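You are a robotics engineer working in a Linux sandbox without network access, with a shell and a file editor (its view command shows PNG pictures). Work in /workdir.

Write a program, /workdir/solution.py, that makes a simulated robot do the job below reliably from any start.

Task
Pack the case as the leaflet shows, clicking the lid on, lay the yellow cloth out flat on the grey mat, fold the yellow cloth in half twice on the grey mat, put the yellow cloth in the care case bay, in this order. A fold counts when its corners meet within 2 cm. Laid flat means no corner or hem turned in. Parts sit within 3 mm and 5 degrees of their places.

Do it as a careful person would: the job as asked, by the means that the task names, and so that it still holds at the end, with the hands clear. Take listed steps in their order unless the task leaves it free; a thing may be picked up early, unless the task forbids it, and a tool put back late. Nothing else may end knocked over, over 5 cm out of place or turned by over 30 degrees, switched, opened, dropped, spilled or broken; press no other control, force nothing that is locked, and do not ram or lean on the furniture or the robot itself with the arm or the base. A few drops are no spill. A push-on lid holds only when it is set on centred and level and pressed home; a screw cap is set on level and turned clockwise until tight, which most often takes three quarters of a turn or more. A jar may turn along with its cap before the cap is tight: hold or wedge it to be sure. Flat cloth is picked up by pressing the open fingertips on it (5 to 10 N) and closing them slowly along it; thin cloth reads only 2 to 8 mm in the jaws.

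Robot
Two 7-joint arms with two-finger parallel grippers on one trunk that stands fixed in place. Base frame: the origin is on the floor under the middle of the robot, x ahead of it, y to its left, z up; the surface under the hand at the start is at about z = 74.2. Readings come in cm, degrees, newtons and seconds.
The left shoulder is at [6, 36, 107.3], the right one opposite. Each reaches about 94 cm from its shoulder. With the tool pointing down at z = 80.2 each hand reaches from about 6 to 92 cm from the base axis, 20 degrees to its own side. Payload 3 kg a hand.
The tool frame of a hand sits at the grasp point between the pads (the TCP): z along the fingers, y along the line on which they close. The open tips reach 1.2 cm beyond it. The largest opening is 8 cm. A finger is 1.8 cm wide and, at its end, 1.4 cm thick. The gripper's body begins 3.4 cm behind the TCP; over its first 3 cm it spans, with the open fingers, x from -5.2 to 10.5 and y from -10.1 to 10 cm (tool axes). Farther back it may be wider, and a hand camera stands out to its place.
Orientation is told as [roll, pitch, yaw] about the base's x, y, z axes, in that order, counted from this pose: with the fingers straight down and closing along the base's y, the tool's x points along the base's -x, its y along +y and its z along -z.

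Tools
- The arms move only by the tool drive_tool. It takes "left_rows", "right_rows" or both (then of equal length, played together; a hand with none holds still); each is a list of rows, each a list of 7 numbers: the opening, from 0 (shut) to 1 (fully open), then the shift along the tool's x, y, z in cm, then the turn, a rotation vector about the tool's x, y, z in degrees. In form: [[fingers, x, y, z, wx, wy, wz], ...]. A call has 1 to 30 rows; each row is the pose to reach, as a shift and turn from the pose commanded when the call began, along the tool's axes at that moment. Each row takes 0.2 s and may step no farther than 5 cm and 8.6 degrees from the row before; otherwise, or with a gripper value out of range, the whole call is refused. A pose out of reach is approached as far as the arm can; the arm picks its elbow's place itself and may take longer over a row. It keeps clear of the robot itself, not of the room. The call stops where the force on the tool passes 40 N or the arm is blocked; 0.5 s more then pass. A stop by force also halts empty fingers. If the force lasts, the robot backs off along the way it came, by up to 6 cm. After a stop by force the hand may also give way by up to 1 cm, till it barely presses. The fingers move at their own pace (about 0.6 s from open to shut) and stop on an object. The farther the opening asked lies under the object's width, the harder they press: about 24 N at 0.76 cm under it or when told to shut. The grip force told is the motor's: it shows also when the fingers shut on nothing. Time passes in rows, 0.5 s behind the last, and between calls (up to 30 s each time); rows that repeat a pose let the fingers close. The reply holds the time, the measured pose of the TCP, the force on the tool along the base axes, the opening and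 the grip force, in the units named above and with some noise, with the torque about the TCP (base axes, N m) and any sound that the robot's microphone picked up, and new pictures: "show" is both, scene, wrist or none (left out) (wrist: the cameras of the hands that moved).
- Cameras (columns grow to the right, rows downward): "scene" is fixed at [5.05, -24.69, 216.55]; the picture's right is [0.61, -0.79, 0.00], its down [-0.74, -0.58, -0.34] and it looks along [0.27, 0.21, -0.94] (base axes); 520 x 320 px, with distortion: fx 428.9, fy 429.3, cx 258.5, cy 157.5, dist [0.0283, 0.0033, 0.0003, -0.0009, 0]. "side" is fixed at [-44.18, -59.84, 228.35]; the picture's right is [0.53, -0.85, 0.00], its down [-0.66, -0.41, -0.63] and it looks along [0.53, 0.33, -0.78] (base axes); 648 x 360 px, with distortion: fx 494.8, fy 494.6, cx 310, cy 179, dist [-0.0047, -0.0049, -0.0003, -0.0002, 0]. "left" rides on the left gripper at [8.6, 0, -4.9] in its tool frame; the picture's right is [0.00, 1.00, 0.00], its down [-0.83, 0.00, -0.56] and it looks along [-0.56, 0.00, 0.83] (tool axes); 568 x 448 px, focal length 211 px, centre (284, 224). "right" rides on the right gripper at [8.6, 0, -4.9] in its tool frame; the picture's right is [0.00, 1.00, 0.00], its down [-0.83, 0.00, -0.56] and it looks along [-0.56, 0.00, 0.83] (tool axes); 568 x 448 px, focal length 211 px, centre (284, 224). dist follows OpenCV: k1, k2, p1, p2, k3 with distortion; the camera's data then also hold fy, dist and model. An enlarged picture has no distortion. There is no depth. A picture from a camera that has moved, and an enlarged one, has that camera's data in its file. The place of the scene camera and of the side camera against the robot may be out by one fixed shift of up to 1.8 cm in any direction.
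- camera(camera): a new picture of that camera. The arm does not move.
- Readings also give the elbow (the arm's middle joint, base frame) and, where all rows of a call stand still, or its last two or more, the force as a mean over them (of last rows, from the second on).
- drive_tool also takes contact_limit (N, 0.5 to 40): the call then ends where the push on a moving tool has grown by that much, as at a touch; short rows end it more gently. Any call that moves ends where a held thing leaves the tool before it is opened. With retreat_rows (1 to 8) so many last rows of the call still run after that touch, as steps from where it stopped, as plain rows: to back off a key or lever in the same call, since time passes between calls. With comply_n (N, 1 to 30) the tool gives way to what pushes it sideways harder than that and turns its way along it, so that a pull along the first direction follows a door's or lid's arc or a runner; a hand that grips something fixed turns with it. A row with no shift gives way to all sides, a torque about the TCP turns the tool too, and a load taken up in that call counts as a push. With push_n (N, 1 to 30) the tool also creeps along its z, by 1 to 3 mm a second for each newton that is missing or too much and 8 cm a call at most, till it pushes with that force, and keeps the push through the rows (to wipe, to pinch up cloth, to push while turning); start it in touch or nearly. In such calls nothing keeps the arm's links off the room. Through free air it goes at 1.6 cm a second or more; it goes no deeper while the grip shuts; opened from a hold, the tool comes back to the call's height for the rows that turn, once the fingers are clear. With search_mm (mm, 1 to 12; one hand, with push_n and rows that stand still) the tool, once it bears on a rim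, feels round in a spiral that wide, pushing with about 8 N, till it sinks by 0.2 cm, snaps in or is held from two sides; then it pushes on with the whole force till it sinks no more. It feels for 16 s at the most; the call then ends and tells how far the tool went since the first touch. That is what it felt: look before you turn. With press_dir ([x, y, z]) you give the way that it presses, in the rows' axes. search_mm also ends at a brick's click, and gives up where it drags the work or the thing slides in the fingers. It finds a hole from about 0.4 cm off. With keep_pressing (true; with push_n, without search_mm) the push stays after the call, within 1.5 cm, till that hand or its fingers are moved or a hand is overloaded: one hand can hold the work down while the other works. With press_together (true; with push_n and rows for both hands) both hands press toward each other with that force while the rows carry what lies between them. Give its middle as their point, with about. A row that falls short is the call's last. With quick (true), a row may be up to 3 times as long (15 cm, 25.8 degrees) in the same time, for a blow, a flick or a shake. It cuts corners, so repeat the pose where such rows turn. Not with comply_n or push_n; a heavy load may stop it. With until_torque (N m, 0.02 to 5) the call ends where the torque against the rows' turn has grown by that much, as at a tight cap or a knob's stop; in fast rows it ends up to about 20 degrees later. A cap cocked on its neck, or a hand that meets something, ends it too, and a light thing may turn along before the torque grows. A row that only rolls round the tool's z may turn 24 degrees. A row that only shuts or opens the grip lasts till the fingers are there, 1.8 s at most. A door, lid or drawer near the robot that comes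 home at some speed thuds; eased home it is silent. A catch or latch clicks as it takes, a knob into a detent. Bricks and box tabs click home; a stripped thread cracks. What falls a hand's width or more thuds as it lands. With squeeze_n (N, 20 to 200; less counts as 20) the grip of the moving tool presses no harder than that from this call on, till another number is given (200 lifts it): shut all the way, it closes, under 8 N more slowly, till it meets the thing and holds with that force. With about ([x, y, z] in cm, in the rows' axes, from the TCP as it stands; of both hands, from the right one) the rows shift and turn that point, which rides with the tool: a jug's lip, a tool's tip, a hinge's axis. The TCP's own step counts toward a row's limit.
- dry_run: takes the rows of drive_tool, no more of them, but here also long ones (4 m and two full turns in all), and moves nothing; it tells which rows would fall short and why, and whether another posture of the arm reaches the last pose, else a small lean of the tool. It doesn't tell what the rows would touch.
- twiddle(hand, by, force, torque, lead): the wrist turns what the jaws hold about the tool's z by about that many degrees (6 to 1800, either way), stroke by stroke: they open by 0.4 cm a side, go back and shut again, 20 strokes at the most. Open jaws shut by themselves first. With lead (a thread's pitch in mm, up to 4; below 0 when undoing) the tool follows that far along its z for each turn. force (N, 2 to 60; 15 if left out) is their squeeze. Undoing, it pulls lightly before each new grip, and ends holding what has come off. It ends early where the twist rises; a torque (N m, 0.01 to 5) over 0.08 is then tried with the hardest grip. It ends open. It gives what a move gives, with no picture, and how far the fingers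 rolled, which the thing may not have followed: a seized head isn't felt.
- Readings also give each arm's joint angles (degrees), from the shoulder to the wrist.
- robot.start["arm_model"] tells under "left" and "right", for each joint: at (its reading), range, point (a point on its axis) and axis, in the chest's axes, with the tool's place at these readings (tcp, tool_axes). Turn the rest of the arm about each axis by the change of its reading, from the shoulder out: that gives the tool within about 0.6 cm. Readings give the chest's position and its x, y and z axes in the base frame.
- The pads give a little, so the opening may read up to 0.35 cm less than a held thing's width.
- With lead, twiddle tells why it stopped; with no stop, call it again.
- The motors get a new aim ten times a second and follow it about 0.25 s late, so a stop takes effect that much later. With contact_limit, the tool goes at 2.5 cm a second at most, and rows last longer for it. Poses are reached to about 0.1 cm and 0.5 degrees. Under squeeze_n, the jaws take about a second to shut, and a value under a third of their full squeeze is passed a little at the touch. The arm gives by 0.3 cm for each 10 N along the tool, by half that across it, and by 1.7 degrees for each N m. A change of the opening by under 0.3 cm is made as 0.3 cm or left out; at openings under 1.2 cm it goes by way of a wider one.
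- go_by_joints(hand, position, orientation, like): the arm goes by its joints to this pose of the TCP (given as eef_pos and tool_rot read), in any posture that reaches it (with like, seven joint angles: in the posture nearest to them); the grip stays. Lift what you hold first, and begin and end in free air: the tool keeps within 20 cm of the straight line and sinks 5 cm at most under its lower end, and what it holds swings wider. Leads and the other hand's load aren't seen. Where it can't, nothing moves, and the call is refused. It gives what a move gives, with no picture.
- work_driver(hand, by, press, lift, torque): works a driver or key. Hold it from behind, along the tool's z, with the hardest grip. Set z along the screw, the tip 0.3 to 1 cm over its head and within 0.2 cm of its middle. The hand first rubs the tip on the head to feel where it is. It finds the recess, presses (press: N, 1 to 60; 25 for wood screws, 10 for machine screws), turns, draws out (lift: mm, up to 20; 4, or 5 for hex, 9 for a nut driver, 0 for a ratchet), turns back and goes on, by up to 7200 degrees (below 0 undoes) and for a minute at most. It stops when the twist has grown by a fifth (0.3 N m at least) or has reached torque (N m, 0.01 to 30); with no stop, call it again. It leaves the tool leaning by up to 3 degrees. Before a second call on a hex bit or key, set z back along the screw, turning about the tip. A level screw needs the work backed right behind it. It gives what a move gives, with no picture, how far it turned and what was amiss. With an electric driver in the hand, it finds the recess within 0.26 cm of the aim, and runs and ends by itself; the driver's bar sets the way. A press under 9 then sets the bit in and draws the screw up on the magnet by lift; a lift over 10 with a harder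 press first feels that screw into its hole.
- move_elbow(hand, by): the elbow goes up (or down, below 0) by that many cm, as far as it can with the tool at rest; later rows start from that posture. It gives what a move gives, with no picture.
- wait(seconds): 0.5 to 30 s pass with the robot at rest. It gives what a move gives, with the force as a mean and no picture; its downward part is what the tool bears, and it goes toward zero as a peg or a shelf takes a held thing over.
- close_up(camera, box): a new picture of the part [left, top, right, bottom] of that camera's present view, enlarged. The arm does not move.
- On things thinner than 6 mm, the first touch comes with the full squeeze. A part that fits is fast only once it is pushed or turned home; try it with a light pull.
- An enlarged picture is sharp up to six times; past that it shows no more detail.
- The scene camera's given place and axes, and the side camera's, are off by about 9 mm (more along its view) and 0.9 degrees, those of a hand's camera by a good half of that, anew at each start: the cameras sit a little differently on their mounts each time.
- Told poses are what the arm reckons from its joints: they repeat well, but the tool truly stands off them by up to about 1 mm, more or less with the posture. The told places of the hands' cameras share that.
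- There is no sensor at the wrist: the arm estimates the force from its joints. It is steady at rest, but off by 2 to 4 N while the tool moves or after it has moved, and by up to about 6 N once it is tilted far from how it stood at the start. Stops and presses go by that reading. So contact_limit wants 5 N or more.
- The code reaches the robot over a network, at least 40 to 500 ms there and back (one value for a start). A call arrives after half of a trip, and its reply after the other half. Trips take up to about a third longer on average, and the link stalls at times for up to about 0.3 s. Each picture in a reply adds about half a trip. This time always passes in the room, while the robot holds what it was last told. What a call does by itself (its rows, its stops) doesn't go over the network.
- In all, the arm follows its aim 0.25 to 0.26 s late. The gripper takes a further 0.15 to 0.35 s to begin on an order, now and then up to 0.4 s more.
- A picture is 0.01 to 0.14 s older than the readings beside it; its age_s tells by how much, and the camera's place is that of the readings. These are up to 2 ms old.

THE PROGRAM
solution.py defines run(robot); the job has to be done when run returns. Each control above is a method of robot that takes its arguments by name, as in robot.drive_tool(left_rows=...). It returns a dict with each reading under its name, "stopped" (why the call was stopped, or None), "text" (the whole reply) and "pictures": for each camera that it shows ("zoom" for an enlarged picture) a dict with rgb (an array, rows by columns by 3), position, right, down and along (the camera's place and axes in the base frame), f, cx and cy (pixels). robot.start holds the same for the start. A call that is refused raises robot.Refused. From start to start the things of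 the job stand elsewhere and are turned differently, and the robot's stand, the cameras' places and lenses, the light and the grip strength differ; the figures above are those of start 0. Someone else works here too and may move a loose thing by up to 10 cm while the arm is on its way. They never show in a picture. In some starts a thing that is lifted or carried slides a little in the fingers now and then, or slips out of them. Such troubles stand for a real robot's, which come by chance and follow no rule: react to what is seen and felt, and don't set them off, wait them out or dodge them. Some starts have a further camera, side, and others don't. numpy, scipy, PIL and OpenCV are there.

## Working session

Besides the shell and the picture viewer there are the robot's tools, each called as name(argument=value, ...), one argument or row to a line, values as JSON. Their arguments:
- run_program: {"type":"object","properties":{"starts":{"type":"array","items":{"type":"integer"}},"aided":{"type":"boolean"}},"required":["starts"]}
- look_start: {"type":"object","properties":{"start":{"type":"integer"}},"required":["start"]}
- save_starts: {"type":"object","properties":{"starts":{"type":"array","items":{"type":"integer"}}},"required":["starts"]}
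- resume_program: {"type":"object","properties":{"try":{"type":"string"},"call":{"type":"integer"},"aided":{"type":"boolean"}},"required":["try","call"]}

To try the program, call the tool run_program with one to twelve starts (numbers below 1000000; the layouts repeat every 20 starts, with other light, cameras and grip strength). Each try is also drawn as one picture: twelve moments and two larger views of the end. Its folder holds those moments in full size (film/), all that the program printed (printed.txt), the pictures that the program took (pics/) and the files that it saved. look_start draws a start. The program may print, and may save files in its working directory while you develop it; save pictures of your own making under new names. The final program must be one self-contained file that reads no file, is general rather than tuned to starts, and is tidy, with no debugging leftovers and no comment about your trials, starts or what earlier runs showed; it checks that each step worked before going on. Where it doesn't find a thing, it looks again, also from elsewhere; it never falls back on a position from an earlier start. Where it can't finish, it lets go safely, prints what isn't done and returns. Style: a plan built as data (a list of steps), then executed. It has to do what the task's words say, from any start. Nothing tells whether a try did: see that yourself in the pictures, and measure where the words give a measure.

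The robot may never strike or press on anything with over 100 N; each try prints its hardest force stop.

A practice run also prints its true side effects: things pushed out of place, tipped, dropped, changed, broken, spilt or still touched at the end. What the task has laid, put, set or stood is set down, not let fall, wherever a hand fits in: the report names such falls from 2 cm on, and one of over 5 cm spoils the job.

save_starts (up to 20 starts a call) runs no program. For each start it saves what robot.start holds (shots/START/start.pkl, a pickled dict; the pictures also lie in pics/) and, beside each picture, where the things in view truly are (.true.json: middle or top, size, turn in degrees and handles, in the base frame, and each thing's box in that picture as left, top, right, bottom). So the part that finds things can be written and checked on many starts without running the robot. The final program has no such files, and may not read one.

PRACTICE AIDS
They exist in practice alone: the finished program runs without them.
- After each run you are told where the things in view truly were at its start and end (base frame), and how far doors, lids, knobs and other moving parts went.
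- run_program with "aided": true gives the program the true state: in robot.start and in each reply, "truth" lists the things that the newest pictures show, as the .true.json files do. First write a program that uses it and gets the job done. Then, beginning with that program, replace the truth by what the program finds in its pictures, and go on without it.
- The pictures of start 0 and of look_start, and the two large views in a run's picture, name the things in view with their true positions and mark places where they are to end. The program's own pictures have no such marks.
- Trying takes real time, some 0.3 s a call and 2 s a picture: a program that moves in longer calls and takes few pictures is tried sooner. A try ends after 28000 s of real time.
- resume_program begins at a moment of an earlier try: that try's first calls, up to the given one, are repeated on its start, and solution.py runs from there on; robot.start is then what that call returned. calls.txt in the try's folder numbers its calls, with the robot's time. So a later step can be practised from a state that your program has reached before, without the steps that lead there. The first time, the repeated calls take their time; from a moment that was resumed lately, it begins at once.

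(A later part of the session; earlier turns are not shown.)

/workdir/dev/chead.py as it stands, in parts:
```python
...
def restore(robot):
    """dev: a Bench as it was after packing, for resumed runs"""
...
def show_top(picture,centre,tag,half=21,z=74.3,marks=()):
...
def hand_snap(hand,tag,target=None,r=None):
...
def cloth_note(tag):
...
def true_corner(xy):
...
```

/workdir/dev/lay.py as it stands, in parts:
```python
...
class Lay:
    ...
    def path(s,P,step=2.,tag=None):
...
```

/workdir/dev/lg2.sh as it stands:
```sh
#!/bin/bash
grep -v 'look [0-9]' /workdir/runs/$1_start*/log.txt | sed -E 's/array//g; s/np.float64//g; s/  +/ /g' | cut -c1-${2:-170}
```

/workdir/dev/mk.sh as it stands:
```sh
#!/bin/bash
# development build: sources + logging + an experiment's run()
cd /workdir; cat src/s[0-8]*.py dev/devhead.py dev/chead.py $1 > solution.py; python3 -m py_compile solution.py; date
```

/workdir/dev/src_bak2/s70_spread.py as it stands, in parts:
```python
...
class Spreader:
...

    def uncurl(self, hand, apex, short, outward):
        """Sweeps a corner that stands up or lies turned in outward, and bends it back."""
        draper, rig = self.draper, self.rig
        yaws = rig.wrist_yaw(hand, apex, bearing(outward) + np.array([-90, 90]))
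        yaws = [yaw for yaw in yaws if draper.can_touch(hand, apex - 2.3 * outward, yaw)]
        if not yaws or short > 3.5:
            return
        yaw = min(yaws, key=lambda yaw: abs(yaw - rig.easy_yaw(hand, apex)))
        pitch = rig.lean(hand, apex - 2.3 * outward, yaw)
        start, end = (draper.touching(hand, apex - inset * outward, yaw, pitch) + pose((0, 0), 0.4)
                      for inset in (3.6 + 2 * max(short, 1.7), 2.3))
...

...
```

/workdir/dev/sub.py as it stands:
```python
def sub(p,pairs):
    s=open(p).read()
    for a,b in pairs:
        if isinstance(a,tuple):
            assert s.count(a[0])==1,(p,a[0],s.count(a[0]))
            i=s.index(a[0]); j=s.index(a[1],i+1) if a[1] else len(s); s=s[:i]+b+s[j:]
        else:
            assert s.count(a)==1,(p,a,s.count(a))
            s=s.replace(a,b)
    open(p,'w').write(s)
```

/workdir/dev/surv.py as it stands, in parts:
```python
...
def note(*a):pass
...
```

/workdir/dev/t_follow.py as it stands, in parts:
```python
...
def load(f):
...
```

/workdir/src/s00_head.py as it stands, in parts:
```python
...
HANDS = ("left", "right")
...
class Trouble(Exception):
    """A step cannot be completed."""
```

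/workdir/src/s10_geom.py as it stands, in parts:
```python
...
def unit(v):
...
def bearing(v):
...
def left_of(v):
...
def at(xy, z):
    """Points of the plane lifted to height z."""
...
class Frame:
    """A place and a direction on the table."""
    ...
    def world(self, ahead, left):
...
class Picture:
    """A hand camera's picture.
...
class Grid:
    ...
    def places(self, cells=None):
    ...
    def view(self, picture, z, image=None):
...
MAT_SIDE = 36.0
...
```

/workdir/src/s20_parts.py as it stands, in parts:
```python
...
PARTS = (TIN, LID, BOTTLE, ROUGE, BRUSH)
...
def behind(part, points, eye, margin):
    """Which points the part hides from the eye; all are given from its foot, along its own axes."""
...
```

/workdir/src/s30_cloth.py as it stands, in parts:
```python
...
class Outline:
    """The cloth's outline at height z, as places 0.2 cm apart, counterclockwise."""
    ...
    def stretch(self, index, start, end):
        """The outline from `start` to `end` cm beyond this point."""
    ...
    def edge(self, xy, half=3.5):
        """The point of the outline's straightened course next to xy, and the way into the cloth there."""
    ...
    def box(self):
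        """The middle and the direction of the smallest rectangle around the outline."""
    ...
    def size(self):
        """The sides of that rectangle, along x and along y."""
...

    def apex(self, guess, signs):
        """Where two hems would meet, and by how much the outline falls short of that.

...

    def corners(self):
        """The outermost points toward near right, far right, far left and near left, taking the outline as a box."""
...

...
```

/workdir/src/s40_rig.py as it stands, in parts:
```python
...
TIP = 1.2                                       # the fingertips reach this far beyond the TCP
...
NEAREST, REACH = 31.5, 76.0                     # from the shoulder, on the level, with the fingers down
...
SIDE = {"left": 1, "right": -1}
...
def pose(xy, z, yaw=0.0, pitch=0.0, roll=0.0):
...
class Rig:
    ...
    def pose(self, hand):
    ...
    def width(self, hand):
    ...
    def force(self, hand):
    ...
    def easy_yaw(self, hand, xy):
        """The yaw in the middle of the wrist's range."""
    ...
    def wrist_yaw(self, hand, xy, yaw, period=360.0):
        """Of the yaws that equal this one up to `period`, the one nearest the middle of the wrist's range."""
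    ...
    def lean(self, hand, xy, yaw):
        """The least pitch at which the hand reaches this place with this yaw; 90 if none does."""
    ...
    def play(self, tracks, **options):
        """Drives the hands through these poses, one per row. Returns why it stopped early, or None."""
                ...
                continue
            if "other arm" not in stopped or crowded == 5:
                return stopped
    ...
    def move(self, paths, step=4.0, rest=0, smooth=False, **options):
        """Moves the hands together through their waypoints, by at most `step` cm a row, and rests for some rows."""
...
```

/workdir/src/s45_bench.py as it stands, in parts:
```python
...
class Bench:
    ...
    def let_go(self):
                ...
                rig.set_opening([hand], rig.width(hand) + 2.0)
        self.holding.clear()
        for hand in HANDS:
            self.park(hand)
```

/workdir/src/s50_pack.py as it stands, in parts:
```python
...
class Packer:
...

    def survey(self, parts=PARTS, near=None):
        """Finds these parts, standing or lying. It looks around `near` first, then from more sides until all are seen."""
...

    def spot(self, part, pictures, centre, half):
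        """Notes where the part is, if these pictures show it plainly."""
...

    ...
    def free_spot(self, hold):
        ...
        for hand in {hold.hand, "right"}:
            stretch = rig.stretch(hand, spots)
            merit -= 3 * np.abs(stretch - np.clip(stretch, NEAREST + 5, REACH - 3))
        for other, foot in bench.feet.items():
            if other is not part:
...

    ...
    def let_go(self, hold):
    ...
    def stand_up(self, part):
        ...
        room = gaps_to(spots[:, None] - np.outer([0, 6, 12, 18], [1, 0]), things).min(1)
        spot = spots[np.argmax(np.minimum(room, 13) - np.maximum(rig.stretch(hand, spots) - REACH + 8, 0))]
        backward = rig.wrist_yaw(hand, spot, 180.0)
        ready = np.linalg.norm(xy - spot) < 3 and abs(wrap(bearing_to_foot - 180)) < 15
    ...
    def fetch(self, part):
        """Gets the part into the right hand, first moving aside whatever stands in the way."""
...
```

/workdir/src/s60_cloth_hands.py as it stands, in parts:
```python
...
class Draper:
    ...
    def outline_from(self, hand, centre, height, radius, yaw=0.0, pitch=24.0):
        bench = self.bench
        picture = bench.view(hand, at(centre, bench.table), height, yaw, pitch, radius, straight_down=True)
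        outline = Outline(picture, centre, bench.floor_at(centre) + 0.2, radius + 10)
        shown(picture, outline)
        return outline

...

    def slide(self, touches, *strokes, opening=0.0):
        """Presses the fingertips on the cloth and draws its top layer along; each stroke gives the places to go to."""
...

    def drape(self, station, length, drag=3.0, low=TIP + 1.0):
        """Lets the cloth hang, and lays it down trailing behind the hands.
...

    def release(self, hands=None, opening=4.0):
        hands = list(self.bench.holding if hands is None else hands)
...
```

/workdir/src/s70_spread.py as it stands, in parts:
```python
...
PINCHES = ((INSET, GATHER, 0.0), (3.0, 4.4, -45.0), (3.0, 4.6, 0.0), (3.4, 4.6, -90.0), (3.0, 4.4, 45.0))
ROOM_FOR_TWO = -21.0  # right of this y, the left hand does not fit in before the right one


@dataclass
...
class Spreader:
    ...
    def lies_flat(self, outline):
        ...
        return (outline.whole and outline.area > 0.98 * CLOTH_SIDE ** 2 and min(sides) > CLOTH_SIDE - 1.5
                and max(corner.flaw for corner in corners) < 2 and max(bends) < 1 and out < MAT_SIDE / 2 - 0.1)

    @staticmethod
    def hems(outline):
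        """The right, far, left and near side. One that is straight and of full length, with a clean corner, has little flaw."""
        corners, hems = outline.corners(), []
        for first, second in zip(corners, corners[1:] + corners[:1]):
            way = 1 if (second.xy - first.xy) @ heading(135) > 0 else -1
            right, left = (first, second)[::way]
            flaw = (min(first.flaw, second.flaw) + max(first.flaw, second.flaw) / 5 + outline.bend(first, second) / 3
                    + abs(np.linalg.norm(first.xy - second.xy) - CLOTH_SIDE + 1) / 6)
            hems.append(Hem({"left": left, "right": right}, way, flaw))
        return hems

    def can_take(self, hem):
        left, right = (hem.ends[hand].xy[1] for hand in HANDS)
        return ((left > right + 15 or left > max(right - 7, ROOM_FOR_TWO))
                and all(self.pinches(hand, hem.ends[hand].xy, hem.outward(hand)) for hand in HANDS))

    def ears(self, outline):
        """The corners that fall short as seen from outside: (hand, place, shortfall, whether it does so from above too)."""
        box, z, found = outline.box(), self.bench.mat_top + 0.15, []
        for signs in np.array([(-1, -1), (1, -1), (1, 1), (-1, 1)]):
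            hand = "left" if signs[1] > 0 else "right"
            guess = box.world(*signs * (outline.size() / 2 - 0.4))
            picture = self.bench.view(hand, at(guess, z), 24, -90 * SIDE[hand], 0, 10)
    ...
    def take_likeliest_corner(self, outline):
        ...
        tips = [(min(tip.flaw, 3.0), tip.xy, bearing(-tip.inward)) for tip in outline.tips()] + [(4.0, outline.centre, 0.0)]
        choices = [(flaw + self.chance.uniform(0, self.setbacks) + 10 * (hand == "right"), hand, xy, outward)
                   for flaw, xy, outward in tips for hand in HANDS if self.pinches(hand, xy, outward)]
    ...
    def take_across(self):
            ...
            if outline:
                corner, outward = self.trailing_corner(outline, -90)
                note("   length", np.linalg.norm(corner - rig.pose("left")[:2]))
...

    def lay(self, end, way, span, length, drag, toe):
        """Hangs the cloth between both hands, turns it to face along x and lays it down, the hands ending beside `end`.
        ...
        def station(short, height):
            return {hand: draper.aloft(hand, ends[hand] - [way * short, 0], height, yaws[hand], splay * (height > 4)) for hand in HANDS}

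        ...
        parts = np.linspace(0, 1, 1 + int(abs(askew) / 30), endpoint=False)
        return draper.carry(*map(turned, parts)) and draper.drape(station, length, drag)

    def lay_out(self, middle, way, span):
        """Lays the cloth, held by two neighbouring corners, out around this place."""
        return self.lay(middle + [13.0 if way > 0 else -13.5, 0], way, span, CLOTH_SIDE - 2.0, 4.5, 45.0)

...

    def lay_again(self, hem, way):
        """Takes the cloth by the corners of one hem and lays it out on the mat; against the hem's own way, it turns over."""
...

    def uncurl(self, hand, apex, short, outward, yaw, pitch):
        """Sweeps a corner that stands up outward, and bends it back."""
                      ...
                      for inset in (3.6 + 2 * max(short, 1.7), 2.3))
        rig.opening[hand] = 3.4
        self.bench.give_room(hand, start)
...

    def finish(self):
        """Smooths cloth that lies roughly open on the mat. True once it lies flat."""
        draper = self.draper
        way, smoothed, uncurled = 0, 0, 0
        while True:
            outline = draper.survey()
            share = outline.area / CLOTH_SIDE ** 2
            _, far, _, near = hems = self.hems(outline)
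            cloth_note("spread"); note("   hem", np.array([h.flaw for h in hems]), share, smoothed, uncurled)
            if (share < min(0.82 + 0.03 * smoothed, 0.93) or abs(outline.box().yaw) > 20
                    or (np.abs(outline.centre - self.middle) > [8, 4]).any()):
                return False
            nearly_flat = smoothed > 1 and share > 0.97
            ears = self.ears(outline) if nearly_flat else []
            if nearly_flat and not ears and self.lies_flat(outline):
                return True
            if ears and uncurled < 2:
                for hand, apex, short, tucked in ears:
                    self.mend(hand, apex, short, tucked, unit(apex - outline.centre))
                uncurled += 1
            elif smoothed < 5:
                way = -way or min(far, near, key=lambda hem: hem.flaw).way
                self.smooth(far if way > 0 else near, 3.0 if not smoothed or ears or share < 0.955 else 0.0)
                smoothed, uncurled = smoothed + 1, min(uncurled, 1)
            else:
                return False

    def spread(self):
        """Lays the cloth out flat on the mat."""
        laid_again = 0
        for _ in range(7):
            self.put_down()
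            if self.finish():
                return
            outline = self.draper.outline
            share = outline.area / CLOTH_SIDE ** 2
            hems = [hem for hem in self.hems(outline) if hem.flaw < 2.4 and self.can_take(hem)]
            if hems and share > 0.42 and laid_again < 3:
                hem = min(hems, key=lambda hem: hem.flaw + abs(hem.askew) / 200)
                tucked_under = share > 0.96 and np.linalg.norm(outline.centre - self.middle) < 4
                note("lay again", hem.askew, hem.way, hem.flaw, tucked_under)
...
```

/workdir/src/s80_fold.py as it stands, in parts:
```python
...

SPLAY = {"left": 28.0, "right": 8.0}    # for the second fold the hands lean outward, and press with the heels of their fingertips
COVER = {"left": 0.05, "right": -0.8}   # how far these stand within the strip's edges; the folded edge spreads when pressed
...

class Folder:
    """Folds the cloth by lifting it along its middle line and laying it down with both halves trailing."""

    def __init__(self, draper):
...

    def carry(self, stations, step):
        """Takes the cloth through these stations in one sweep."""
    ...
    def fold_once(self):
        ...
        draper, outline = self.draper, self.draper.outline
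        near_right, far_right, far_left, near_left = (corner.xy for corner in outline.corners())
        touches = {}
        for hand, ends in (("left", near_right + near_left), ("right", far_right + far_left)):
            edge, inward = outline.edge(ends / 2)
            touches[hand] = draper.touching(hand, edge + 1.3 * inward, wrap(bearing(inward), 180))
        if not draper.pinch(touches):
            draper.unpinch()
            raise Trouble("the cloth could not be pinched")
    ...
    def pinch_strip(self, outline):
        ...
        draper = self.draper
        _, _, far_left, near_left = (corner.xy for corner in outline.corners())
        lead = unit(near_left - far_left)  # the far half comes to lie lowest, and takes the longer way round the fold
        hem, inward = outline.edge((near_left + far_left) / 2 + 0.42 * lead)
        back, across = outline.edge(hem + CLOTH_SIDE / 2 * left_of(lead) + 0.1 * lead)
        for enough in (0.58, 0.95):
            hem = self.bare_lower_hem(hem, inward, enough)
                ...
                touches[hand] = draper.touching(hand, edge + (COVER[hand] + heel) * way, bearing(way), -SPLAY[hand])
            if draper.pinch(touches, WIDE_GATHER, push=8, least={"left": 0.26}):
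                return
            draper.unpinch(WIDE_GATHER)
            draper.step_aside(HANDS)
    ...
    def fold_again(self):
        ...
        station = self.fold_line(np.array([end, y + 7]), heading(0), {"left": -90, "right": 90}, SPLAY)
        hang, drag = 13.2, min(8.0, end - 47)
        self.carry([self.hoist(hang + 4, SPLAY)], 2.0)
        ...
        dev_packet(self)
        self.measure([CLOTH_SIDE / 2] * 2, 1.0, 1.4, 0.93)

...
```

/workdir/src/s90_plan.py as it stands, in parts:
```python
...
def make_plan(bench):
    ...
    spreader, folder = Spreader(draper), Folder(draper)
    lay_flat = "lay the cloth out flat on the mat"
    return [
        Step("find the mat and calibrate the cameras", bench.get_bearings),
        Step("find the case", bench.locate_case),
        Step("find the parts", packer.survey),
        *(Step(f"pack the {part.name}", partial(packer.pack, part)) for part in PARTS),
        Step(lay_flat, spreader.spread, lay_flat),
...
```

```bash
cd /workdir && cat dev/pk.py | head -30; cat > dev/t_short.py <<'E'
import glob,pickle,re,sys
src=''.join(open(f).read() for f in sorted(glob.glob('src/s[0-3]*.py')))
exec(src); note=lambda *a:None
CLOTH_SIDE=29.4
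rows=[]
for run in sorted(glob.glob('runs/103_*')+glob.glob('runs/098_*')):
    L=open(run+'/log.txt').read().split('\n'); last=None
    for i,l in enumerate(L):
        m=re.search(r'look (\d+) ',l)
        if m: last=int(m.group(1))
        m=re.search(r'   hem .*\] ([0-9.]+) (\d) (\d)$',l)
        if m and float(m.group(1))>0.9 and int(m.group(2))>1:
            d=pickle.load(open('%s/look%03d.pkl'%(run,last),'rb')); p=Picture.__new__(Picture); p.__dict__.update(d); p.rgb=p.rgb.astype(np.float32)
            t=[t for t in d['truth'] or [] if t['name']=='yellow cloth']
            if not t: continue
            C=np.array(t[0]['own_corners']); o=Outline(p,C.mean(0)[:2],74.4,36); box=o.box(); out=[]
            for s in np.array([(-1,-1),(1,-1),(1,1),(-1,1)]):
                a,sh=o.apex(Frame(box.world(*s*(o.size()/2-.4)),box.yaw),s); k=np.argmin(np.linalg.norm(C[:,:2]-a,axis=1))
                rows.append((sh,np.linalg.norm(C[k,:2]-a),C[k,2]-74.2)); out.append('%.1f/%.1f/%.1f'%rows[-1])
            print(run[5:],last,m.group(1),o.size().round(1),*out,t[0]['lies_open'])
E
timeout 500 python3 dev/t_short.py | awk 'NR%2==0' | head -70
```

```text
"""top views of the look before a log line matching a pattern"""
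import sys,re; sys.path.insert(0,'/workdir/dev')
from lib import *
run,pat,half=sys.argv[1],sys.argv[2],float(sys.argv[3]); ims=[]
for d in sorted(glob.glob('/workdir/runs/%s_start*'%run)):
    n=None
    for l in open(d+'/log.txt'):
        m=re.search(r'look (\d+)',l)
        if m: n=int(m.group(1))
        elif re.search(pat,l):
            p=load_look(d.split('/')[-1],n); t=[x for x in p.truth or [] if x['name']=='yellow cloth']
            c=np.array(t[0]['centre'][:2]); g=Grid(c,half,160/half); im=np.ascontiguousarray(np.clip(np.nan_to_num(g.view(p,74.4))*1.2,0,255).astype(np.uint8)[::-1,::-1])
            for k,q in enumerate(t[0]['own_corners']):
                u=tuple(int(v) for v in (g.size-1-g.cells(p.on_plane(p.pixels(q),74.4)))[::-1]); cv2.circle(im,u,2,(255,0,0),-1); cv2.putText(im,str(k),(u[0]+4,u[1]),0,.4,(255,0,0),1)
            cv2.putText(im,d[-2:],(3,14),0,.5,(0,255,255),1); ims.append(cv2.resize(im,(320,320)))
            if len(sys.argv)<5: break
ims+=[ims[0]*0]*(-len(ims)%4)
cv2.imwrite('/workdir/v/s.png',np.vstack([np.hstack(ims[i:i+4]) for i in range(0,len(ims),4)])[...,::-1])
098_start40 43 0.97 [29.7 29.7] 0.1/0.6/0.1 0.4/0.3/0.1 0.2/0.5/0.1 0.4/0.1/0.1 0.99
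098_start41 38 0.98 [29.3 30. ] 0.2/0.5/0.1 1.6/2.9/0.1 -0.1/0.6/0.1 0.6/0.4/0.1 1.0
098_start41 48 0.98 [29.5 29.5] 0.1/0.3/0.1 2.4/4.4/0.4 0.1/0.4/0.1 0.5/0.3/0.1 0.99
098_start41 58 0.98 [29.5 29.5] 0.2/0.5/0.1 2.6/4.0/0.1 0.1/0.4/0.1 0.4/0.1/0.1 0.99
098_start41 68 0.98 [29.5 29.6] 0.2/0.3/0.1 2.6/4.8/0.1 0.1/0.3/0.0 0.4/0.2/0.1 0.99
098_start41 78 0.98 [29.4 29.5] 0.3/0.4/0.1 2.9/4.8/0.1 0.1/0.4/0.1 0.4/0.2/0.1 1.0
098_start42 53 0.98 [29.4 29.6] 0.3/0.2/0.3 1.9/1.9/0.1 0.0/0.3/0.1 0.4/0.1/0.4 0.99
098_start42 63 1.0 [29.8 29.8] 0.3/0.2/0.3 1.1/2.1/0.1 0.0/0.4/0.1 0.4/0.1/0.4 1.0
098_start42 73 1.0 [29.7 29.6] 0.2/0.2/0.2 1.5/1.4/0.1 0.1/0.3/0.1 0.4/0.2/0.4 1.0
098_start42 83 1.0 [29.8 29.6] 0.3/0.3/0.2 0.7/0.5/0.1 0.1/0.4/0.1 0.4/0.1/0.4 1.0
098_start43 55 0.99 [29.4 29.5] 0.5/0.3/0.1 0.7/0.5/0.4 0.4/0.1/0.1 0.5/0.5/0.1 0.99
098_start46 53 0.97 [30.1 29.6] 0.2/0.3/0.1 1.4/2.6/0.1 -0.3/0.3/0.7 1.9/3.7/0.1 0.98
098_start46 63 0.98 [29.7 29.6] 0.4/0.4/0.1 2.3/3.2/0.1 -0.3/0.3/0.6 1.7/2.7/-0.1 0.99
098_start46 73 0.98 [29.6 29.8] 0.3/0.4/0.1 2.6/3.9/-0.1 -0.3/0.2/0.7 0.6/0.4/0.1 0.99
098_start48 50 0.99 [29.6 29.7] 0.7/0.4/0.1 0.1/0.5/0.7 -0.1/0.3/0.1 0.2/0.1/0.1 0.99
098_start52 44 0.99 [29.6 29.6] 0.2/0.1/0.1 0.1/0.4/0.1 2.0/3.6/0.1 0.2/0.2/0.1 0.99
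098_start52 54 0.98 [29.3 29.6] 0.3/0.1/0.1 -0.0/0.4/0.1 2.7/4.2/0.1 0.2/0.2/0.1 0.97
098_start52 64 1.0 [29.5 29.8] 0.3/0.1/0.1 0.0/0.4/0.1 1.0/0.9/0.1 0.1/0.2/0.1 0.99
098_start65 42 0.99 [29.6 29.7] 0.4/0.1/0.1 0.1/0.3/0.1 0.2/0.2/0.1 0.1/0.3/0.1 1.0
103_start61 46 0.99 [29.5 29.9] 0.8/1.5/1.8 -0.2/0.7/0.1 1.5/2.6/0.1 -0.1/0.3/0.4 1.0
103_start61 56 0.97 [29.5 29.7] 0.5/0.6/0.5 -0.1/0.5/0.1 1.7/2.8/0.1 -0.0/0.2/0.4 0.97
103_start61 66 0.99 [29.7 30. ] 0.1/0.4/0.6 -0.0/0.5/0.1 1.6/2.7/0.1 -0.1/0.3/0.4 0.98
103_start61 76 0.99 [29.6 29.9] 0.2/0.3/0.6 -0.1/0.6/0.1 1.7/2.9/0.1 -0.1/0.2/0.4 1.0
103_start61 86 0.99 [29.6 29.9] 0.1/0.4/0.6 0.0/0.5/0.1 1.6/2.8/0.1 -0.2/0.3/0.4 0.98
103_start62 46 1.0 [29.7 29.7] 0.2/0.3/0.3 0.3/0.5/0.6 1.7/2.8/0.1 0.2/0.1/0.1 1.0
103_start62 56 1.0 [29.8 29.8] 0.3/0.4/0.3 0.3/0.5/0.5 1.8/3.0/0.1 0.2/0.4/0.1 1.0
103_start62 66 1.01 [29.8 29.8] 0.3/0.4/0.3 0.1/0.3/0.5 1.3/2.5/0.1 0.3/0.3/0.1 1.0
103_start62 76 1.01 [29.8 29.7] 0.1/0.4/0.3 0.2/0.4/0.5 1.4/1.5/0.1 0.2/0.3/0.1 1.0
103_start63 48 1.0 [29.7 29.8] 0.2/0.1/0.1 0.7/0.4/0.1 0.2/0.3/0.1 1.4/2.6/0.1 1.0
103_start63 58 1.01 [29.7 30. ] 0.1/0.2/0.1 0.7/0.5/0.1 0.1/0.3/0.1 1.3/2.5/0.1 1.0
103_start63 68 1.0 [29.6 29.8] 0.2/0.1/0.1 0.7/0.4/0.1 0.1/0.4/0.1 1.5/2.7/0.1 1.0
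103_start63 78 1.0 [29.6 30. ] 0.0/0.2/0.1 0.6/0.3/0.1 0.1/0.4/0.1 1.5/2.8/0.1 1.0
103_start66 49 1.01 [29.7 29.9] 0.3/0.4/0.2 0.2/0.2/0.1 0.5/0.2/0.2 0.4/0.5/0.4 1.0
103_start72 40 1.0 [29.7 29.8] 0.6/0.4/0.1 0.2/0.3/0.1 0.8/1.0/1.0 -0.0/0.2/0.1 1.0
103_start77 47 0.99 [29.6 29.5] 0.4/0.3/0.1 0.6/0.2/0.1 0.4/0.1/0.1 0.2/0.2/0.6 1.0
103_start98 46 0.93 [27.7 30.1] 0.1/0.6/0.1 0.0/1.8/0.7 0.3/1.7/0.1 1.8/2.9/0.1 0.94
103_start98 48 0.93 [27.6 30.1] -0.0/0.6/0.1 0.3/1.7/0.4 0.2/1.8/0.1 1.8/3.1/0.2 0.95
103_start98 54 0.93 [27.5 30.2] -0.0/0.3/0.1 0.1/1.5/0.5 0.0/1.7/0.1 1.7/2.8/0.1 0.96
103_start98 56 0.93 [27.5 30.2] 0.0/0.3/0.1 0.3/1.6/0.5 -0.0/1.9/0.1 1.7/2.9/0.1 0.96
```

```bash
cd /workdir && rm -rf dev/src_bak3 && cp -r src dev/src_bak3 && cat > dev/ed1.py <<'E'
import sys; sys.path.insert(0,'dev')
from sub import sub
sub('src/s30_cloth.py',[
(('    def apex(self, guess, signs):','    def corners(self):'),'''    def apex(self, signs, guess=None):
        """Where two hems would meet, and by how much the outline falls short of that.

        `signs` gives the quadrant in which they point. They run along the axes of the frame `guess` and end near its origin.
        """
        guess = guess or Frame(self.box().world(*signs * (self.size() / 2 - 0.4)), self.box().yaw)
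        local = guess.local(self.points) * signs
        hems = [local[(np.abs(local[:, 1 - axis] + 6) < 2.5) & (local[:, axis] > -3.5), axis] for axis in (0, 1)]
        offsets = np.array([np.median(hem) if len(hem) else 3.0 for hem in hems])
        return guess.world(*offsets * signs), (offsets.sum() - local.sum(1).max()) / np.sqrt(2)

''')])
sub('src/s40_rig.py',[('if "other arm" not in stopped','if "would meet the other arm" not in stopped')])
sub('src/s60_cloth_hands.py',[
(('    def drape(self','    def release('),'''    def drape(self, station, length, drag=3.0, low=TIP + 1.0, overshoot=0.0):
        """Lets the cloth hang, and lays it down trailing behind the hands.

        `station(short, height)` gives the hands' poses that far short of where they end.
        `length` is how far the cloth hangs below the TCP.
        With `overshoot` the hands come down backward, so that tips that hang from them are not dragged under.
        """
        run = length - 2.2 + drag
        if not self.carry(station(run, length + 3.5)):
            return False
        self.rig.play({hand: [self.rig.pose(hand)] * 3 for hand in self.bench.holding})
        cloth_note("   hung"); note("   ", [(self.rig.width(h), self.rig.force(h)) for h in self.bench.holding])
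        beyond = [station(-overshoot, low + 2.6)] if overshoot else []
        return self.carry(station(run - 2.0, length), station(4.0, low + 3.0), *beyond, station(0.0, low), step=2.5)

'''),
(('    def slide(self','    def carry('),'''    def slide(self, touches, ends, opening=0.0):
        """Presses the fingertips on the cloth and draws its top layer along, to the places `ends`."""
        rig = self.rig
        if not self.press(touches, opening):
            return
        for _ in range(2):
            if not rig.move({hand: [np.r_[ends[hand], rig.pose(hand)[2:]]] for hand in touches}, step=0.7, rest=1, push_n=5):
                break
        self.rise(touches, 6.0, step=2.5)

''')])
sub('src/s70_spread.py',[
('''ROOM_FOR_TWO = -21.0  # right of this y, the left hand does not fit in before the right one
''','''ROOM_FOR_TWO = -21.0  # right of this y, the left hand does not fit in before the right one
ABREAST = 21.5        # how far apart the hands keep when they work side by side
'''),
('''        return ((left > right + 15 or left > max(right - 7, ROOM_FOR_TWO))
''','''        return (np.linalg.norm(hem.ends["left"].xy - hem.ends["right"].xy) > ABREAST + 1
                and (left > right + 15 or left > max(right - 7, ROOM_FOR_TWO))
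'''),
(('    def ears(self, outline):','    # steps'),'''    @staticmethod
    def tucks(outline, way):
        """How deep along x something seems to be turned in at the far (1) or near (-1) end, on each hand's side."""
        lack = CLOTH_SIDE - outline.size()[0]
        shorts = {hand: outline.apex(np.array([way, SIDE[hand]]))[1] for hand in HANDS}
        note("   tucks", way, lack, np.array(list(shorts.values())))
        return {hand: max(lack * (lack > 0.7), 1.5 * short * (short > 0.95)) for hand, short in shorts.items()}

    def curls(self, outline):
        """The corners that fall short as seen from outside, as those do that stand up: (hand, place, shortfall)."""
        z, found = self.bench.mat_top + 0.15, []
        for hand, way in (("right", -1), ("right", 1), ("left", 1), ("left", -1)):
            signs = np.array([way, SIDE[hand]])
            guess, _ = outline.apex(signs)
            picture = self.bench.view(hand, at(guess, z), 24, -90 * SIDE[hand], 0, 10)
            apex, short = Outline(picture, guess, z, 11).apex(signs, Frame(guess, outline.box().yaw))
            if short > 0.9: show_top(picture, apex, 'ear %.1f' % short, 8, marks=[apex])
            note("curl", apex, short, true_corner(apex))
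            if short > 1.2:
                found.append((hand, apex, short))
        return found

'''),
('flaw + self.chance.uniform(0, self.setbacks)','flaw + self.chance.uniform(0, 1.5 * self.setbacks)'),
('''    def lay(self, end, way, span, length, drag, toe):''','''    def lay(self, end, way, span, length, drag, toe, overshoot=0.0):'''),
('draper.drape(station, length, drag)','draper.drape(station, length, drag, overshoot=overshoot)'),
('''self.lay(middle + [13.0 if way > 0 else -13.5, 0], way, span, CLOTH_SIDE - 2.0, 4.5, 45.0)''',
 '''self.lay(middle + [12.0 * way, 0], way, span, CLOTH_SIDE - 2.0, 3.0, 45.0, 2.2)'''),
(('    def lay_again(self','    def uncurl('),'''    def lay_again(self, hem):
        """Takes the cloth by the corners of one hem and lays it out on the mat."""
        if not all(self.take(hand, hem.ends[hand].xy, hem.outward(hand), bearing([hem.way, SIDE[hand]])) for hand in HANDS):
            return False
        span = np.linalg.norm((self.rig.pose("left") - self.rig.pose("right"))[:2])
        return self.lay_out(self.middle, hem.way, max(span - 0.5, 22.0))

    def draw(self, starts, ends):
        """Draws the cloth over the mat with the tips of both shut hands."""
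        pitch = {hand: max((self.rig.lean(hand, xy[hand], 0.0) for xy in (starts, ends)), key=abs) for hand in HANDS}
        self.draper.slide({hand: self.draper.touching(hand, starts[hand], 0.0, pitch[hand]) for hand in HANDS}, ends)

    def smooth(self, outline, way, beyond=0.0):
        """Draws the far (1) or near (-1) corners apart, and to `beyond` past their places. The other end unrolls behind."""
        inset, tips = 1.9, self.hems(outline)[2 - way].ends
        lack = max(ABREAST + 2 * inset - (tips["left"].xy - tips["right"].xy)[1], 0) / 2
        starts, ends = {}, {}
        for hand in HANDS:
            starts[hand] = tips[hand].xy - [way * (inset + lack), SIDE[hand] * (inset - lack)]
            ends[hand] = self.middle + [way * (CLOTH_SIDE / 2 - inset + beyond), SIDE[hand] * (CLOTH_SIDE / 2 - inset + 0.3)]
            ends[hand][0] = way * max(way * ends[hand][0], way * starts[hand][0] + 1.0)
        self.draw(starts, ends)
        self.draper.last_seen = self.middle

    def comb(self, outline, way):
        """Slides one end of the cloth out over the mat's edge and back. The edge combs out what is tucked under there."""
        box, half = outline.box(), outline.size() / 2
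        starts, ends = {}, {}
        for hand, depth in self.tucks(outline, way).items():
            starts[hand] = box.world(way * (half[0] - 6.5), SIDE[hand] * (half[1] - 2.4))
            goal = self.bench.mat.origin[0] + way * (MAT_SIDE / 2 + np.clip(depth + 1.2, 3.0, 4.7))
            ends[hand] = starts[hand] + [goal - box.world(way * half[0], SIDE[hand] * half[1])[0], 0]
        self.draw(starts, ends)
        cloth_note("   shoved")
        self.draper.last_seen = self.middle + [6 * way, 0]
        self.smooth(self.draper.survey(), -way)

'''),
(('    def uncurl(','        rig.opening[hand] = 3.4'),'''    def uncurl(self, hand, apex, short, outward):
        """Sweeps a corner that stands up outward, and bends it back, with the jaws in line with its diagonal."""
        draper, rig, spot = self.draper, self.rig, apex - 1.5 * outward
        yaws = [yaw for yaw in rig.wrist_yaw(hand, apex, bearing(outward) + np.array([-90, 90])) if draper.can_touch(hand, spot, yaw)]
        if not yaws or short > 4.5:
            return
        yaw = min(yaws, key=lambda yaw: abs(yaw - rig.easy_yaw(hand, apex)))
        start, end = (draper.touching(hand, apex - inset * outward, yaw, rig.lean(hand, spot, yaw)) + pose((0, 0), 0.4)
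                      for inset in (3.6 + 2 * max(short, 1.7), 2.3))
'''),
(('    def finish(self):',None),'''    def finish(self):
        """Smooths cloth that lies roughly open on the mat. True once it lies flat."""
        way, smoothed, uncurled, combed = 0, 0, 0, []
        while True:
            outline = self.draper.survey()
            share = outline.area / CLOTH_SIDE ** 2
            _, far, _, near = hems = self.hems(outline)
            cloth_note("spread"); note("   hem", np.array([h.flaw for h in hems]), share, smoothed, uncurled)
            if (share < min(0.82 + 0.03 * smoothed, 0.87) or abs(outline.box().yaw) > 20
                    or (np.abs(outline.centre - self.middle) > [8, 4]).any()):
                return False
            if smoothed > 1:
                ends = [end for end in (way, -way) if combed.count(end) <= uncurled and any(self.tucks(outline, end).values())]
                if ends and len(combed) < 4:
                    note("comb", ends[0])
                    self.comb(outline, ends[0])
                    way, combed = -ends[0], combed + ends[:1]
                    continue
                curls = self.curls(outline) if share > 0.95 else []
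                if not curls and self.lies_flat(outline):
                    return True
                if curls and uncurled < 2:
                    for hand, apex, short in curls:
                        self.uncurl(hand, apex, short, unit(apex - outline.centre))
                        cloth_note("   uncurled")
                    uncurled += 1
                    continue
            if smoothed == 4:
                return False
            way = -way or min(far, near, key=lambda hem: hem.flaw).way
            self.smooth(outline, way, 3.0 * (smoothed % 2 == 0))
            smoothed += 1

    def spread(self):
        """Lays the cloth out flat on the mat."""
        laid_again, self.setbacks = 0, 0
        for _ in range(9):
            self.put_down()
            if self.finish():
                return
            outline = self.draper.outline
            narrow = outline.size()[1] < min(outline.size()[0], CLOTH_SIDE - 0.7) and outline.area > 0.87 * CLOTH_SIDE ** 2
            hems = [hem for hem in self.hems(outline) if hem.flaw < 2.4 and self.can_take(hem)]
            if hems and outline.area > 0.5 * CLOTH_SIDE ** 2 and laid_again < 3:
                hem = min(hems, key=lambda hem: hem.flaw + abs(hem.askew) / (-60 if narrow else 200))
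                note("lay again", hem.askew, hem.way, hem.flaw, narrow)
                laid_again, done = laid_again + 1, self.lay_again(hem)
            else:
                note("open up")
                laid_again, done = 0, self.open_up(outline)
                self.setbacks += 1
            if not done: note("step failed")
        raise Trouble("the cloth could not be laid out flat")
'''),
])
sub('src/s70_spread.py',[('''        corner, outward''' ,'''        corner, outward''')] if False else [])
sub('src/s70_spread.py',[('''                and max(corner.flaw for corner in corners) < 2 and max(bends) < 1 and out < MAT_SIDE / 2 - 0.1)''',
'''                and max(corner.flaw for corner in corners) < 2 and max(bends) < 1 and out < MAT_SIDE / 2 - 0.1
                and not any(depth for way in (1, -1) for depth in self.tucks(outline, way).values()))''')])
sub('src/s80_fold.py',[
(('SPLAY = {','\n\nclass Folder'),'''SPLAY = {"left": 28.0, "right": 13.0}   # for the second fold the hands lean outward, and press with the heels of their fingertips
COVER = {"left": 0.05, "right": -0.35}  # how far these stand within the strip's edges; the folded edge spreads when pressed
'''),
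(('        _, _, far_left, near_left = (corner.xy for corner in outline.corners())\n        lead','        for enough in'),'''        near_right, far_right, far_left, near_left = (corner.xy for corner in outline.corners())
        near, far = (outline.edge(ends / 2, 5.0)[0] for ends in (near_right + near_left, far_right + far_left))
        aside = CLOTH_SIDE / 4 * left_of(unit(far - near))
        (hem, inward), (back, across) = (outline.edge((near + far) / 2 + side * aside) for side in (1, -1))
'''),
('draper.pinch(touches, WIDE_GATHER, push=8, least={"left": 0.26})','draper.pinch(touches, least={"left": 0.26})'),
('draper.unpinch(WIDE_GATHER)','draper.unpinch()'),
('hang, drag = 13.2,','hang, drag = 14.5,'),
('self.measure([CLOTH_SIDE / 2] * 2, 1.0, 1.4, 0.93)','self.measure([CLOTH_SIDE / 2] * 2, 1.0, 1.2, 0.945)'),
])
sub('src/s50_pack.py',[
('''        spot = spots[np.argmax(np.minimum(room, 13) - np.maximum(rig.stretch(hand, spots) - REACH + 8, 0))]
''','''        stretch = rig.stretch(hand, spots)
        spot = spots[np.argmax(np.minimum(room, 13) - np.abs(stretch - np.clip(stretch, 56, REACH - 8)))]
'''),
('''    def spot(self, part, pictures''','''    def take_stock(self):
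        """With empty hands, finds the parts that are still to be packed."""
        self.bench.let_go()
        self.survey([part for part in PARTS if part not in self.bench.packed])

    def spot(self, part, pictures'''),
('''        bench = self.bench
        for _ in range(8):
            hold = self.fetch(part)''','''        bench = self.bench
        if part in bench.packed:
            return
        for _ in range(8):
            hold = self.fetch(part)'''),
('def survey(self, parts=PARTS, near=None)','def survey(self, parts, near=None)'),
])
sub('src/s90_plan.py',[
('''    lay_flat = "lay the cloth out flat on the mat"
''','''    find_parts, lay_flat = "find the parts", "lay the cloth out flat on the mat"
'''),
('Step("find the parts", packer.survey)','Step(find_parts, packer.take_stock, find_parts)'),
('partial(packer.pack, part))','partial(packer.pack, part), find_parts)'),
])
E
python3 dev/ed1.py && grep -n "bench.let_go\|def let_go" src/*.py && cat > dev/g3.py <<'E'
TRY='103_start62'
def run(robot):
    bench=restore(robot); dr=Draper(bench); sp=Spreader(dr); dr.last_seen=sp.middle; fo=Folder(dr)
    span=np.linalg.norm((bench.rig.pose("left") - bench.rig.pose("right"))[:2])
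    sp.lay_out(sp.middle,1,span); cloth_note('laid out')
    for h in HANDS: hand_snap(h,h+' laid',bench.rig.pose(h)[:3]-[0,0,1],6)
    dr.release()
    note('finish',sp.finish()); cloth_note('FLAT')
    try:
        fo.fold_once(); fo.fold_again(); fo.stow(); note('DONE')
    except Trouble as e: note('TROUBLE',e)
    bench.let_go()
E
dev/mk.sh dev/g3.py
```

```text
src/s45_bench.py:169:    def let_go(self):
src/s50_pack.py:69:        self.bench.let_go()
src/s50_pack.py:221:    def let_go(self, hold):
src/s90_plan.py:49:    bench.let_go()
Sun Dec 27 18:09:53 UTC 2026
```

resume_program(
  try="103_start62",
  call=234,
  aided=true,
)

```text
start 62: the program ran to its end; ended at 640 s after 83 calls; force stops 0; side effects: none; picture: runs/108_start62/film.png
truly, at the start (base frame, cm): polish bottle middle [33.0, 26.7, 78.4], turned -7.0 degrees; wax tin middle [34.6, 38.3, 75.8], turned -123.0 degrees; rouge stick middle [49.3, 21.5, 77.0], turned -122.0 degrees; wax brush middle [46.2, 16.4, 77.8], turned -159.0 degrees; red lid middle [36.5, 18.3, 74.6], turned -36.0 degrees; yellow cloth middle [63.1, 24.0, 75.8], its own corners [[60.5, 36.4, 74.1], [61.2, 27.0, 74.1], [71.1, 18.2, 74.1], [72.2, 18.9, 74.1]], 23% lying open; grey mat top [51.0, -8.5, 74.2], turned -90.0 degrees; care case bay top [44.1, -41.0, 74.6], turned -90.0 degrees
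truly, at the end (base frame, cm): polish bottle middle [58.1, -32.3, 78.9], turned -7.0 degrees; wax tin middle [58.1, -38.9, 76.4], turned 14.0 degrees; rouge stick middle [58.0, -45.0, 77.6], turned -123.0 degrees; wax brush middle [58.1, -49.9, 78.4], turned 166.0 degrees; red lid middle [58.1, -38.9, 77.9], turned -136.0 degrees; yellow cloth middle [55.9, -6.7, 74.6], its own corners [[41.3, 6.6, 74.3], [44.8, -21.6, 74.5], [65.4, -20.8, 75.4], [64.7, 4.4, 74.3]], 78% lying open; grey mat top [51.0, -8.5, 74.2], turned -90.0 degrees; care case bay top [44.1, -41.0, 74.6], turned -90.0 degrees; pine care case middle [48.0, -41.0, 75.7], turned -90.0 degrees
```

```bash
cd /workdir; dev/lg2.sh 108
```

```text
 521.3 12 restored 103_start62 Frame(origin=([51.08, -8.46]), yaw=0.0)
 529.9 41 hung [[32.3,6.5,5.9],[37.3,-20.8,6.4],[34.7,-20.1,29.8],[35.2,3.5,26.4]] 0.15 31.2 {}
 529.9 41 [(0.28, ([ -0.5, -11.2, -1.2])), (0.21, ([ 0.9, 11.7, 0.1]))]
 541.0 80 STOP stopped in row 6 (right hand): the arm was blocked; the commanded pose is now the measured one None
 542.4 85 STOP stopped in row 3 (left hand): the arm was blocked (forearm on the other arm); the commanded pose is now the me None
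 543.6 91 STOP stopped in row 2 (left hand): the arm was blocked (forearm on the other arm); the commanded pose is now the me None
 543.6 91 laid out [[41.3,6.6,0.1],[44.8,-21.6,0.3],[63.2,-19.8,1.6],[64.3,4.3,0.1]] 0.76 2.8 {}
 547.9 107 STOP stopped in row 2 (left hand): the arm was blocked (arm near the other arm); the commanded pose is now the meas None
 555.8 119 spread [[41.3,6.6,0.1],[44.8,-21.6,0.3],[65.4,-20.8,1.2],[64.7,4.4,0.1]] 0.78 3.0 {}
 555.8 119 hem [3.16 4.63 2.45 1. ] 0.76 0 0
 555.8 119 finish False
 555.8 119 FLAT [[41.3,6.6,0.1],[44.8,-21.6,0.3],[65.4,-20.8,1.2],[64.7,4.4,0.1]] 0.78 3.0 {}
 564.6 129 crowded row 1 (row 1: the arm would meet the other arm; short by 3.8 cm and 0.0 degrees) [[19.7, 27.0, 135.6], [22.7, -15.6, 126.6]]
 568.4 133 elbows [[27.9, 36.52, 131.6], [26.1, -24.12, 130.09]]
 569.6 136 crowded row 2 (row 2: the arm would meet the other arm; short by 2.5 cm and 0.0 degrees) [[29.5, 33.29, 129.81], [26.1, -24.12, 130.09]]
 572.0 139 elbows [[31.81, 35.81, 127.39], [26.1, -24.12, 130.09]]
 573.2 140 crowded row 2 (row 2: the arm would meet the other arm; short by 2.5 cm and 0.0 degrees) [[31.59, 35.6, 127.59], [26.1, -24.12, 130.09]]
 575.7 144 elbows [[34.29, 38.69, 123.3], [26.1, -24.12, 130.09]]
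 576.9 146 crowded row 2 (row 2: the arm would meet the other arm; short by 2.5 cm and 0.0 degrees) [[34.5, 38.81, 123.0], [26.1, -24.12, 130.09]]
 579.4 150 elbows [[36.0, 40.59, 119.31], [26.1, -24.12, 130.09]]
 580.6 152 crowded row 2 (row 2: the arm would meet the other arm; short by 2.5 cm and 0.0 degrees) [[36.11, 40.7, 119.08], [26.1, -24.12, 130.09]]
 583.1 156 elbows [[37.2, 42.12, 114.68], [26.1, -24.12, 130.09]]
 584.3 158 STOP row 2 (row 2: the arm would meet the other arm; short by 2.5 cm and 0.0 degrees) None
 585.4 160 crowded row 1 (row 1: the arm would meet the other arm; short by 4.0 cm and 0.0 degrees) [[37.19, 42.11, 114.9], [26.1, -24.12, 130.09]]
 587.8 166 elbows [[37.71, 42.59, 111.6], [26.1, -24.12, 130.09]]
 588.8 168 crowded row 1 (row 1: the arm would meet the other arm; short by 4.0 cm and 0.0 degrees) [[37.71, 42.59, 111.6], [26.1, -24.12, 130.09]]
 591.2 172 elbows [[37.9, 42.91, 108.3], [26.1, -24.12, 130.09]]
 592.2 174 crowded row 1 (row 1: the arm would meet the other arm; short by 4.0 cm and 0.0 degrees) [[37.9, 42.91, 108.3], [26.1, -24.12, 130.09]]
 594.6 176 elbows [[37.82, 42.91, 105.0], [26.1, -24.12, 130.09]]
 595.6 179 crowded row 1 (row 1: the arm would meet the other arm; short by 4.0 cm and 0.0 degrees) [[37.82, 42.91, 105.0], [26.1, -24.12, 130.09]]
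 596.7 181 elbows [[37.82, 42.91, 105.0], [26.1, -24.12, 130.09]]
 597.7 182 crowded row 1 (row 1: the arm would meet the other arm; short by 4.0 cm and 0.0 degrees) [[37.82, 42.91, 105.0], [26.1, -24.12, 130.09]]
 598.9 184 elbows [[37.82, 42.91, 105.0], [26.1, -24.12, 130.09]]
 600.0 185 STOP row 1 (row 1: the arm would meet the other arm; short by 4.0 cm and 0.0 degrees) None
 600.0 185 press: not there
 600.0 185 TROUBLE the cloth could not be pinched
 601.0 186 crowded row 1 (row 1: the arm would meet the other arm; short by 1.9 cm and 0.0 degrees) [[37.82, 42.91, 105.0], [26.1, -24.12, 130.09]]
 602.2 187 elbows [[37.82, 42.91, 105.0], [26.1, -24.12, 130.09]]
 603.3 188 crowded row 1 (row 1: the arm would meet the other arm; short by 1.9 cm and 0.0 degrees) [[37.82, 42.91, 105.0], [26.1, -24.12, 130.09]]
 604.4 190 elbows [[37.82, 42.91, 105.0], [26.1, -24.12, 130.09]]
 605.4 191 crowded row 1 (row 1: the arm would meet the other arm; short by 1.9 cm and 0.0 degrees) [[37.82, 42.91, 105.0], [26.1, -24.12, 130.09]]
 606.6 192 elbows [[37.82, 42.91, 105.0], [26.1, -24.12, 130.09]]
 607.6 193 crowded row 1 (row 1: the arm would meet the other arm; short by 1.9 cm and 0.0 degrees) [[37.82, 42.91, 105.0], [26.1, -24.12, 130.09]]
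 608.7 194 elbows [[37.82, 42.91, 105.0], [26.1, -24.12, 130.09]]
 609.8 195 crowded row 1 (row 1: the arm would meet the other arm; short by 1.9 cm and 0.0 degrees) [[37.82, 42.91, 105.0], [26.1, -24.12, 130.09]]
 611.0 196 elbows [[37.82, 42.91, 105.0], [26.1, -24.12, 130.09]]
 612.0 197 STOP row 1 (row 1: the arm would meet the other arm; short by 1.9 cm and 0.0 degrees) None
 613.1 198 crowded row 1 (row 1: the arm would meet the other arm; short by 1.9 cm and 0.0 degrees) [[37.82, 42.91, 105.0], [26.1, -24.12, 130.09]]
 614.2 199 elbows [[37.82, 42.91, 105.0], [26.1, -24.12, 130.09]]
 615.3 200 crowded row 1 (row 1: the arm would meet the other arm; short by 1.9 cm and 0.0 degrees) [[37.82, 42.91, 105.0], [26.1, -24.12, 130.09]]
 616.4 201 elbows [[37.82, 42.91, 105.0], [26.1, -24.12, 130.09]]
 617.4 202 crowded row 1 (row 1: the arm would meet the other arm; short by 1.9 cm and 0.0 degrees) [[37.82, 42.91, 105.0], [26.1, -24.12, 130.09]]
 618.5 203 elbows [[37.82, 42.91, 105.0], [26.1, -24.12, 130.09]]
 619.5 204 crowded row 1 (row 1: the arm would meet the other arm; short by 1.9 cm and 0.0 degrees) [[37.82, 42.91, 105.0], [26.1, -24.12, 130.09]]
 620.7 205 elbows [[37.82, 42.91, 105.0], [26.1, -24.12, 130.09]]
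 621.7 206 crowded row 1 (row 1: the arm would meet the other arm; short by 1.9 cm and 0.0 degrees) [[37.82, 42.91, 105.0], [26.1, -24.12, 130.09]]
 622.9 207 elbows [[37.82, 42.91, 105.0], [26.1, -24.12, 130.09]]
 624.0 208 STOP row 1 (row 1: the arm would meet the other arm; short by 1.9 cm and 0.0 degrees) None
 625.0 209 crowded row 1 (row 1: the arm would meet the other arm; short by 1.9 cm and 0.0 degrees) [[37.82, 42.91, 105.0], [26.1, -24.12, 130.09]]
 626.1 210 elbows [[37.82, 42.91, 105.0], [26.1, -24.12, 130.09]]
 627.1 211 crowded row 1 (row 1: the arm would meet the other arm; short by 1.9 cm and 0.0 degrees) [[37.82, 42.91, 105.0], [26.1, -24.12, 130.09]]
 628.2 212 elbows [[37.82, 42.91, 105.0], [26.1, -24.12, 130.09]]
 629.3 213 crowded row 1 (row 1: the arm would meet the other arm; short by 1.9 cm and 0.0 degrees) [[37.82, 42.91, 105.0], [26.1, -24.12, 130.09]]
 630.5 214 elbows [[37.82, 42.91, 105.0], [26.1, -24.12, 130.09]]
 631.6 215 crowded row 1 (row 1: the arm would meet the other arm; short by 1.9 cm and 0.0 degrees) [[37.82, 42.91, 105.0], [26.1, -24.12, 130.09]]
 632.7 216 elbows [[37.82, 42.91, 105.0], [26.1, -24.12, 130.09]]
 633.7 217 crowded row 1 (row 1: the arm would meet the other arm; short by 1.9 cm and 0.0 degrees) [[37.82, 42.91, 105.0], [26.1, -24.12, 130.09]]
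 634.8 218 elbows [[37.82, 42.91, 105.0], [26.1, -24.12, 130.09]]
 635.9 219 STOP row 1 (row 1: the arm would meet the other arm; short by 1.9 cm and 0.0 degrees) None
```

View /workdir/runs/108_start62/shots.png

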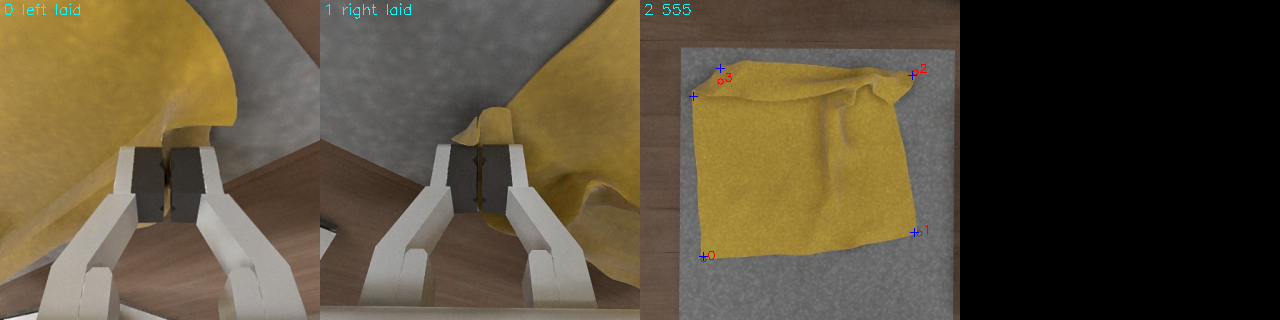

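```bash
cd /workdir && cat > dev/ed2.py <<'E'
import sys; sys.path.insert(0,'dev')
from sub import sub
sub('src/s60_cloth_hands.py',[
(', overshoot=0.0):','):'),
('''        With `overshoot` the hands come down backward, so that tips that hang from them are not dragged under.
''',''),
('''        beyond = [station(-overshoot, low + 2.6)] if overshoot else []
''',''),
('*beyond, ',''),
])
sub('src/s70_spread.py',[
(', toe, overshoot=0.0):',', toe):'),
(', overshoot=overshoot)',')'),
('''self.lay(middle + [12.0 * way, 0], way, span, CLOTH_SIDE - 2.0, 3.0, 45.0, 2.2)''','''self.lay(middle + [13.0 * way, 0], way, span, CLOTH_SIDE - 2.0, 4.5, 45.0)'''),
('splay * (height > 4))','splay)'),
])
sub('src/s45_bench.py',[('''        self.holding.clear()
        for hand in HANDS:
''','''        self.holding.clear()
        for hand in ("right", *HANDS):
''')])
E
python3 dev/ed2.py && cat > dev/g3.py <<'E'
TRY='103_start62'
def run(robot):
    bench=restore(robot); dr=Draper(bench); sp=Spreader(dr); dr.last_seen=sp.middle; fo=Folder(dr)
    dr.release()
    ok=sp.finish(); note('finish',ok); cloth_note('FLAT')
    try:
        if ok: fo.fold_once(); fo.fold_again(); fo.stow(); note('DONE')
    except Trouble as e: note('TROUBLE',e)
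    bench.let_go()
E
dev/mk.sh dev/g3.py
```

```text
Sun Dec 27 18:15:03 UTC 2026
```

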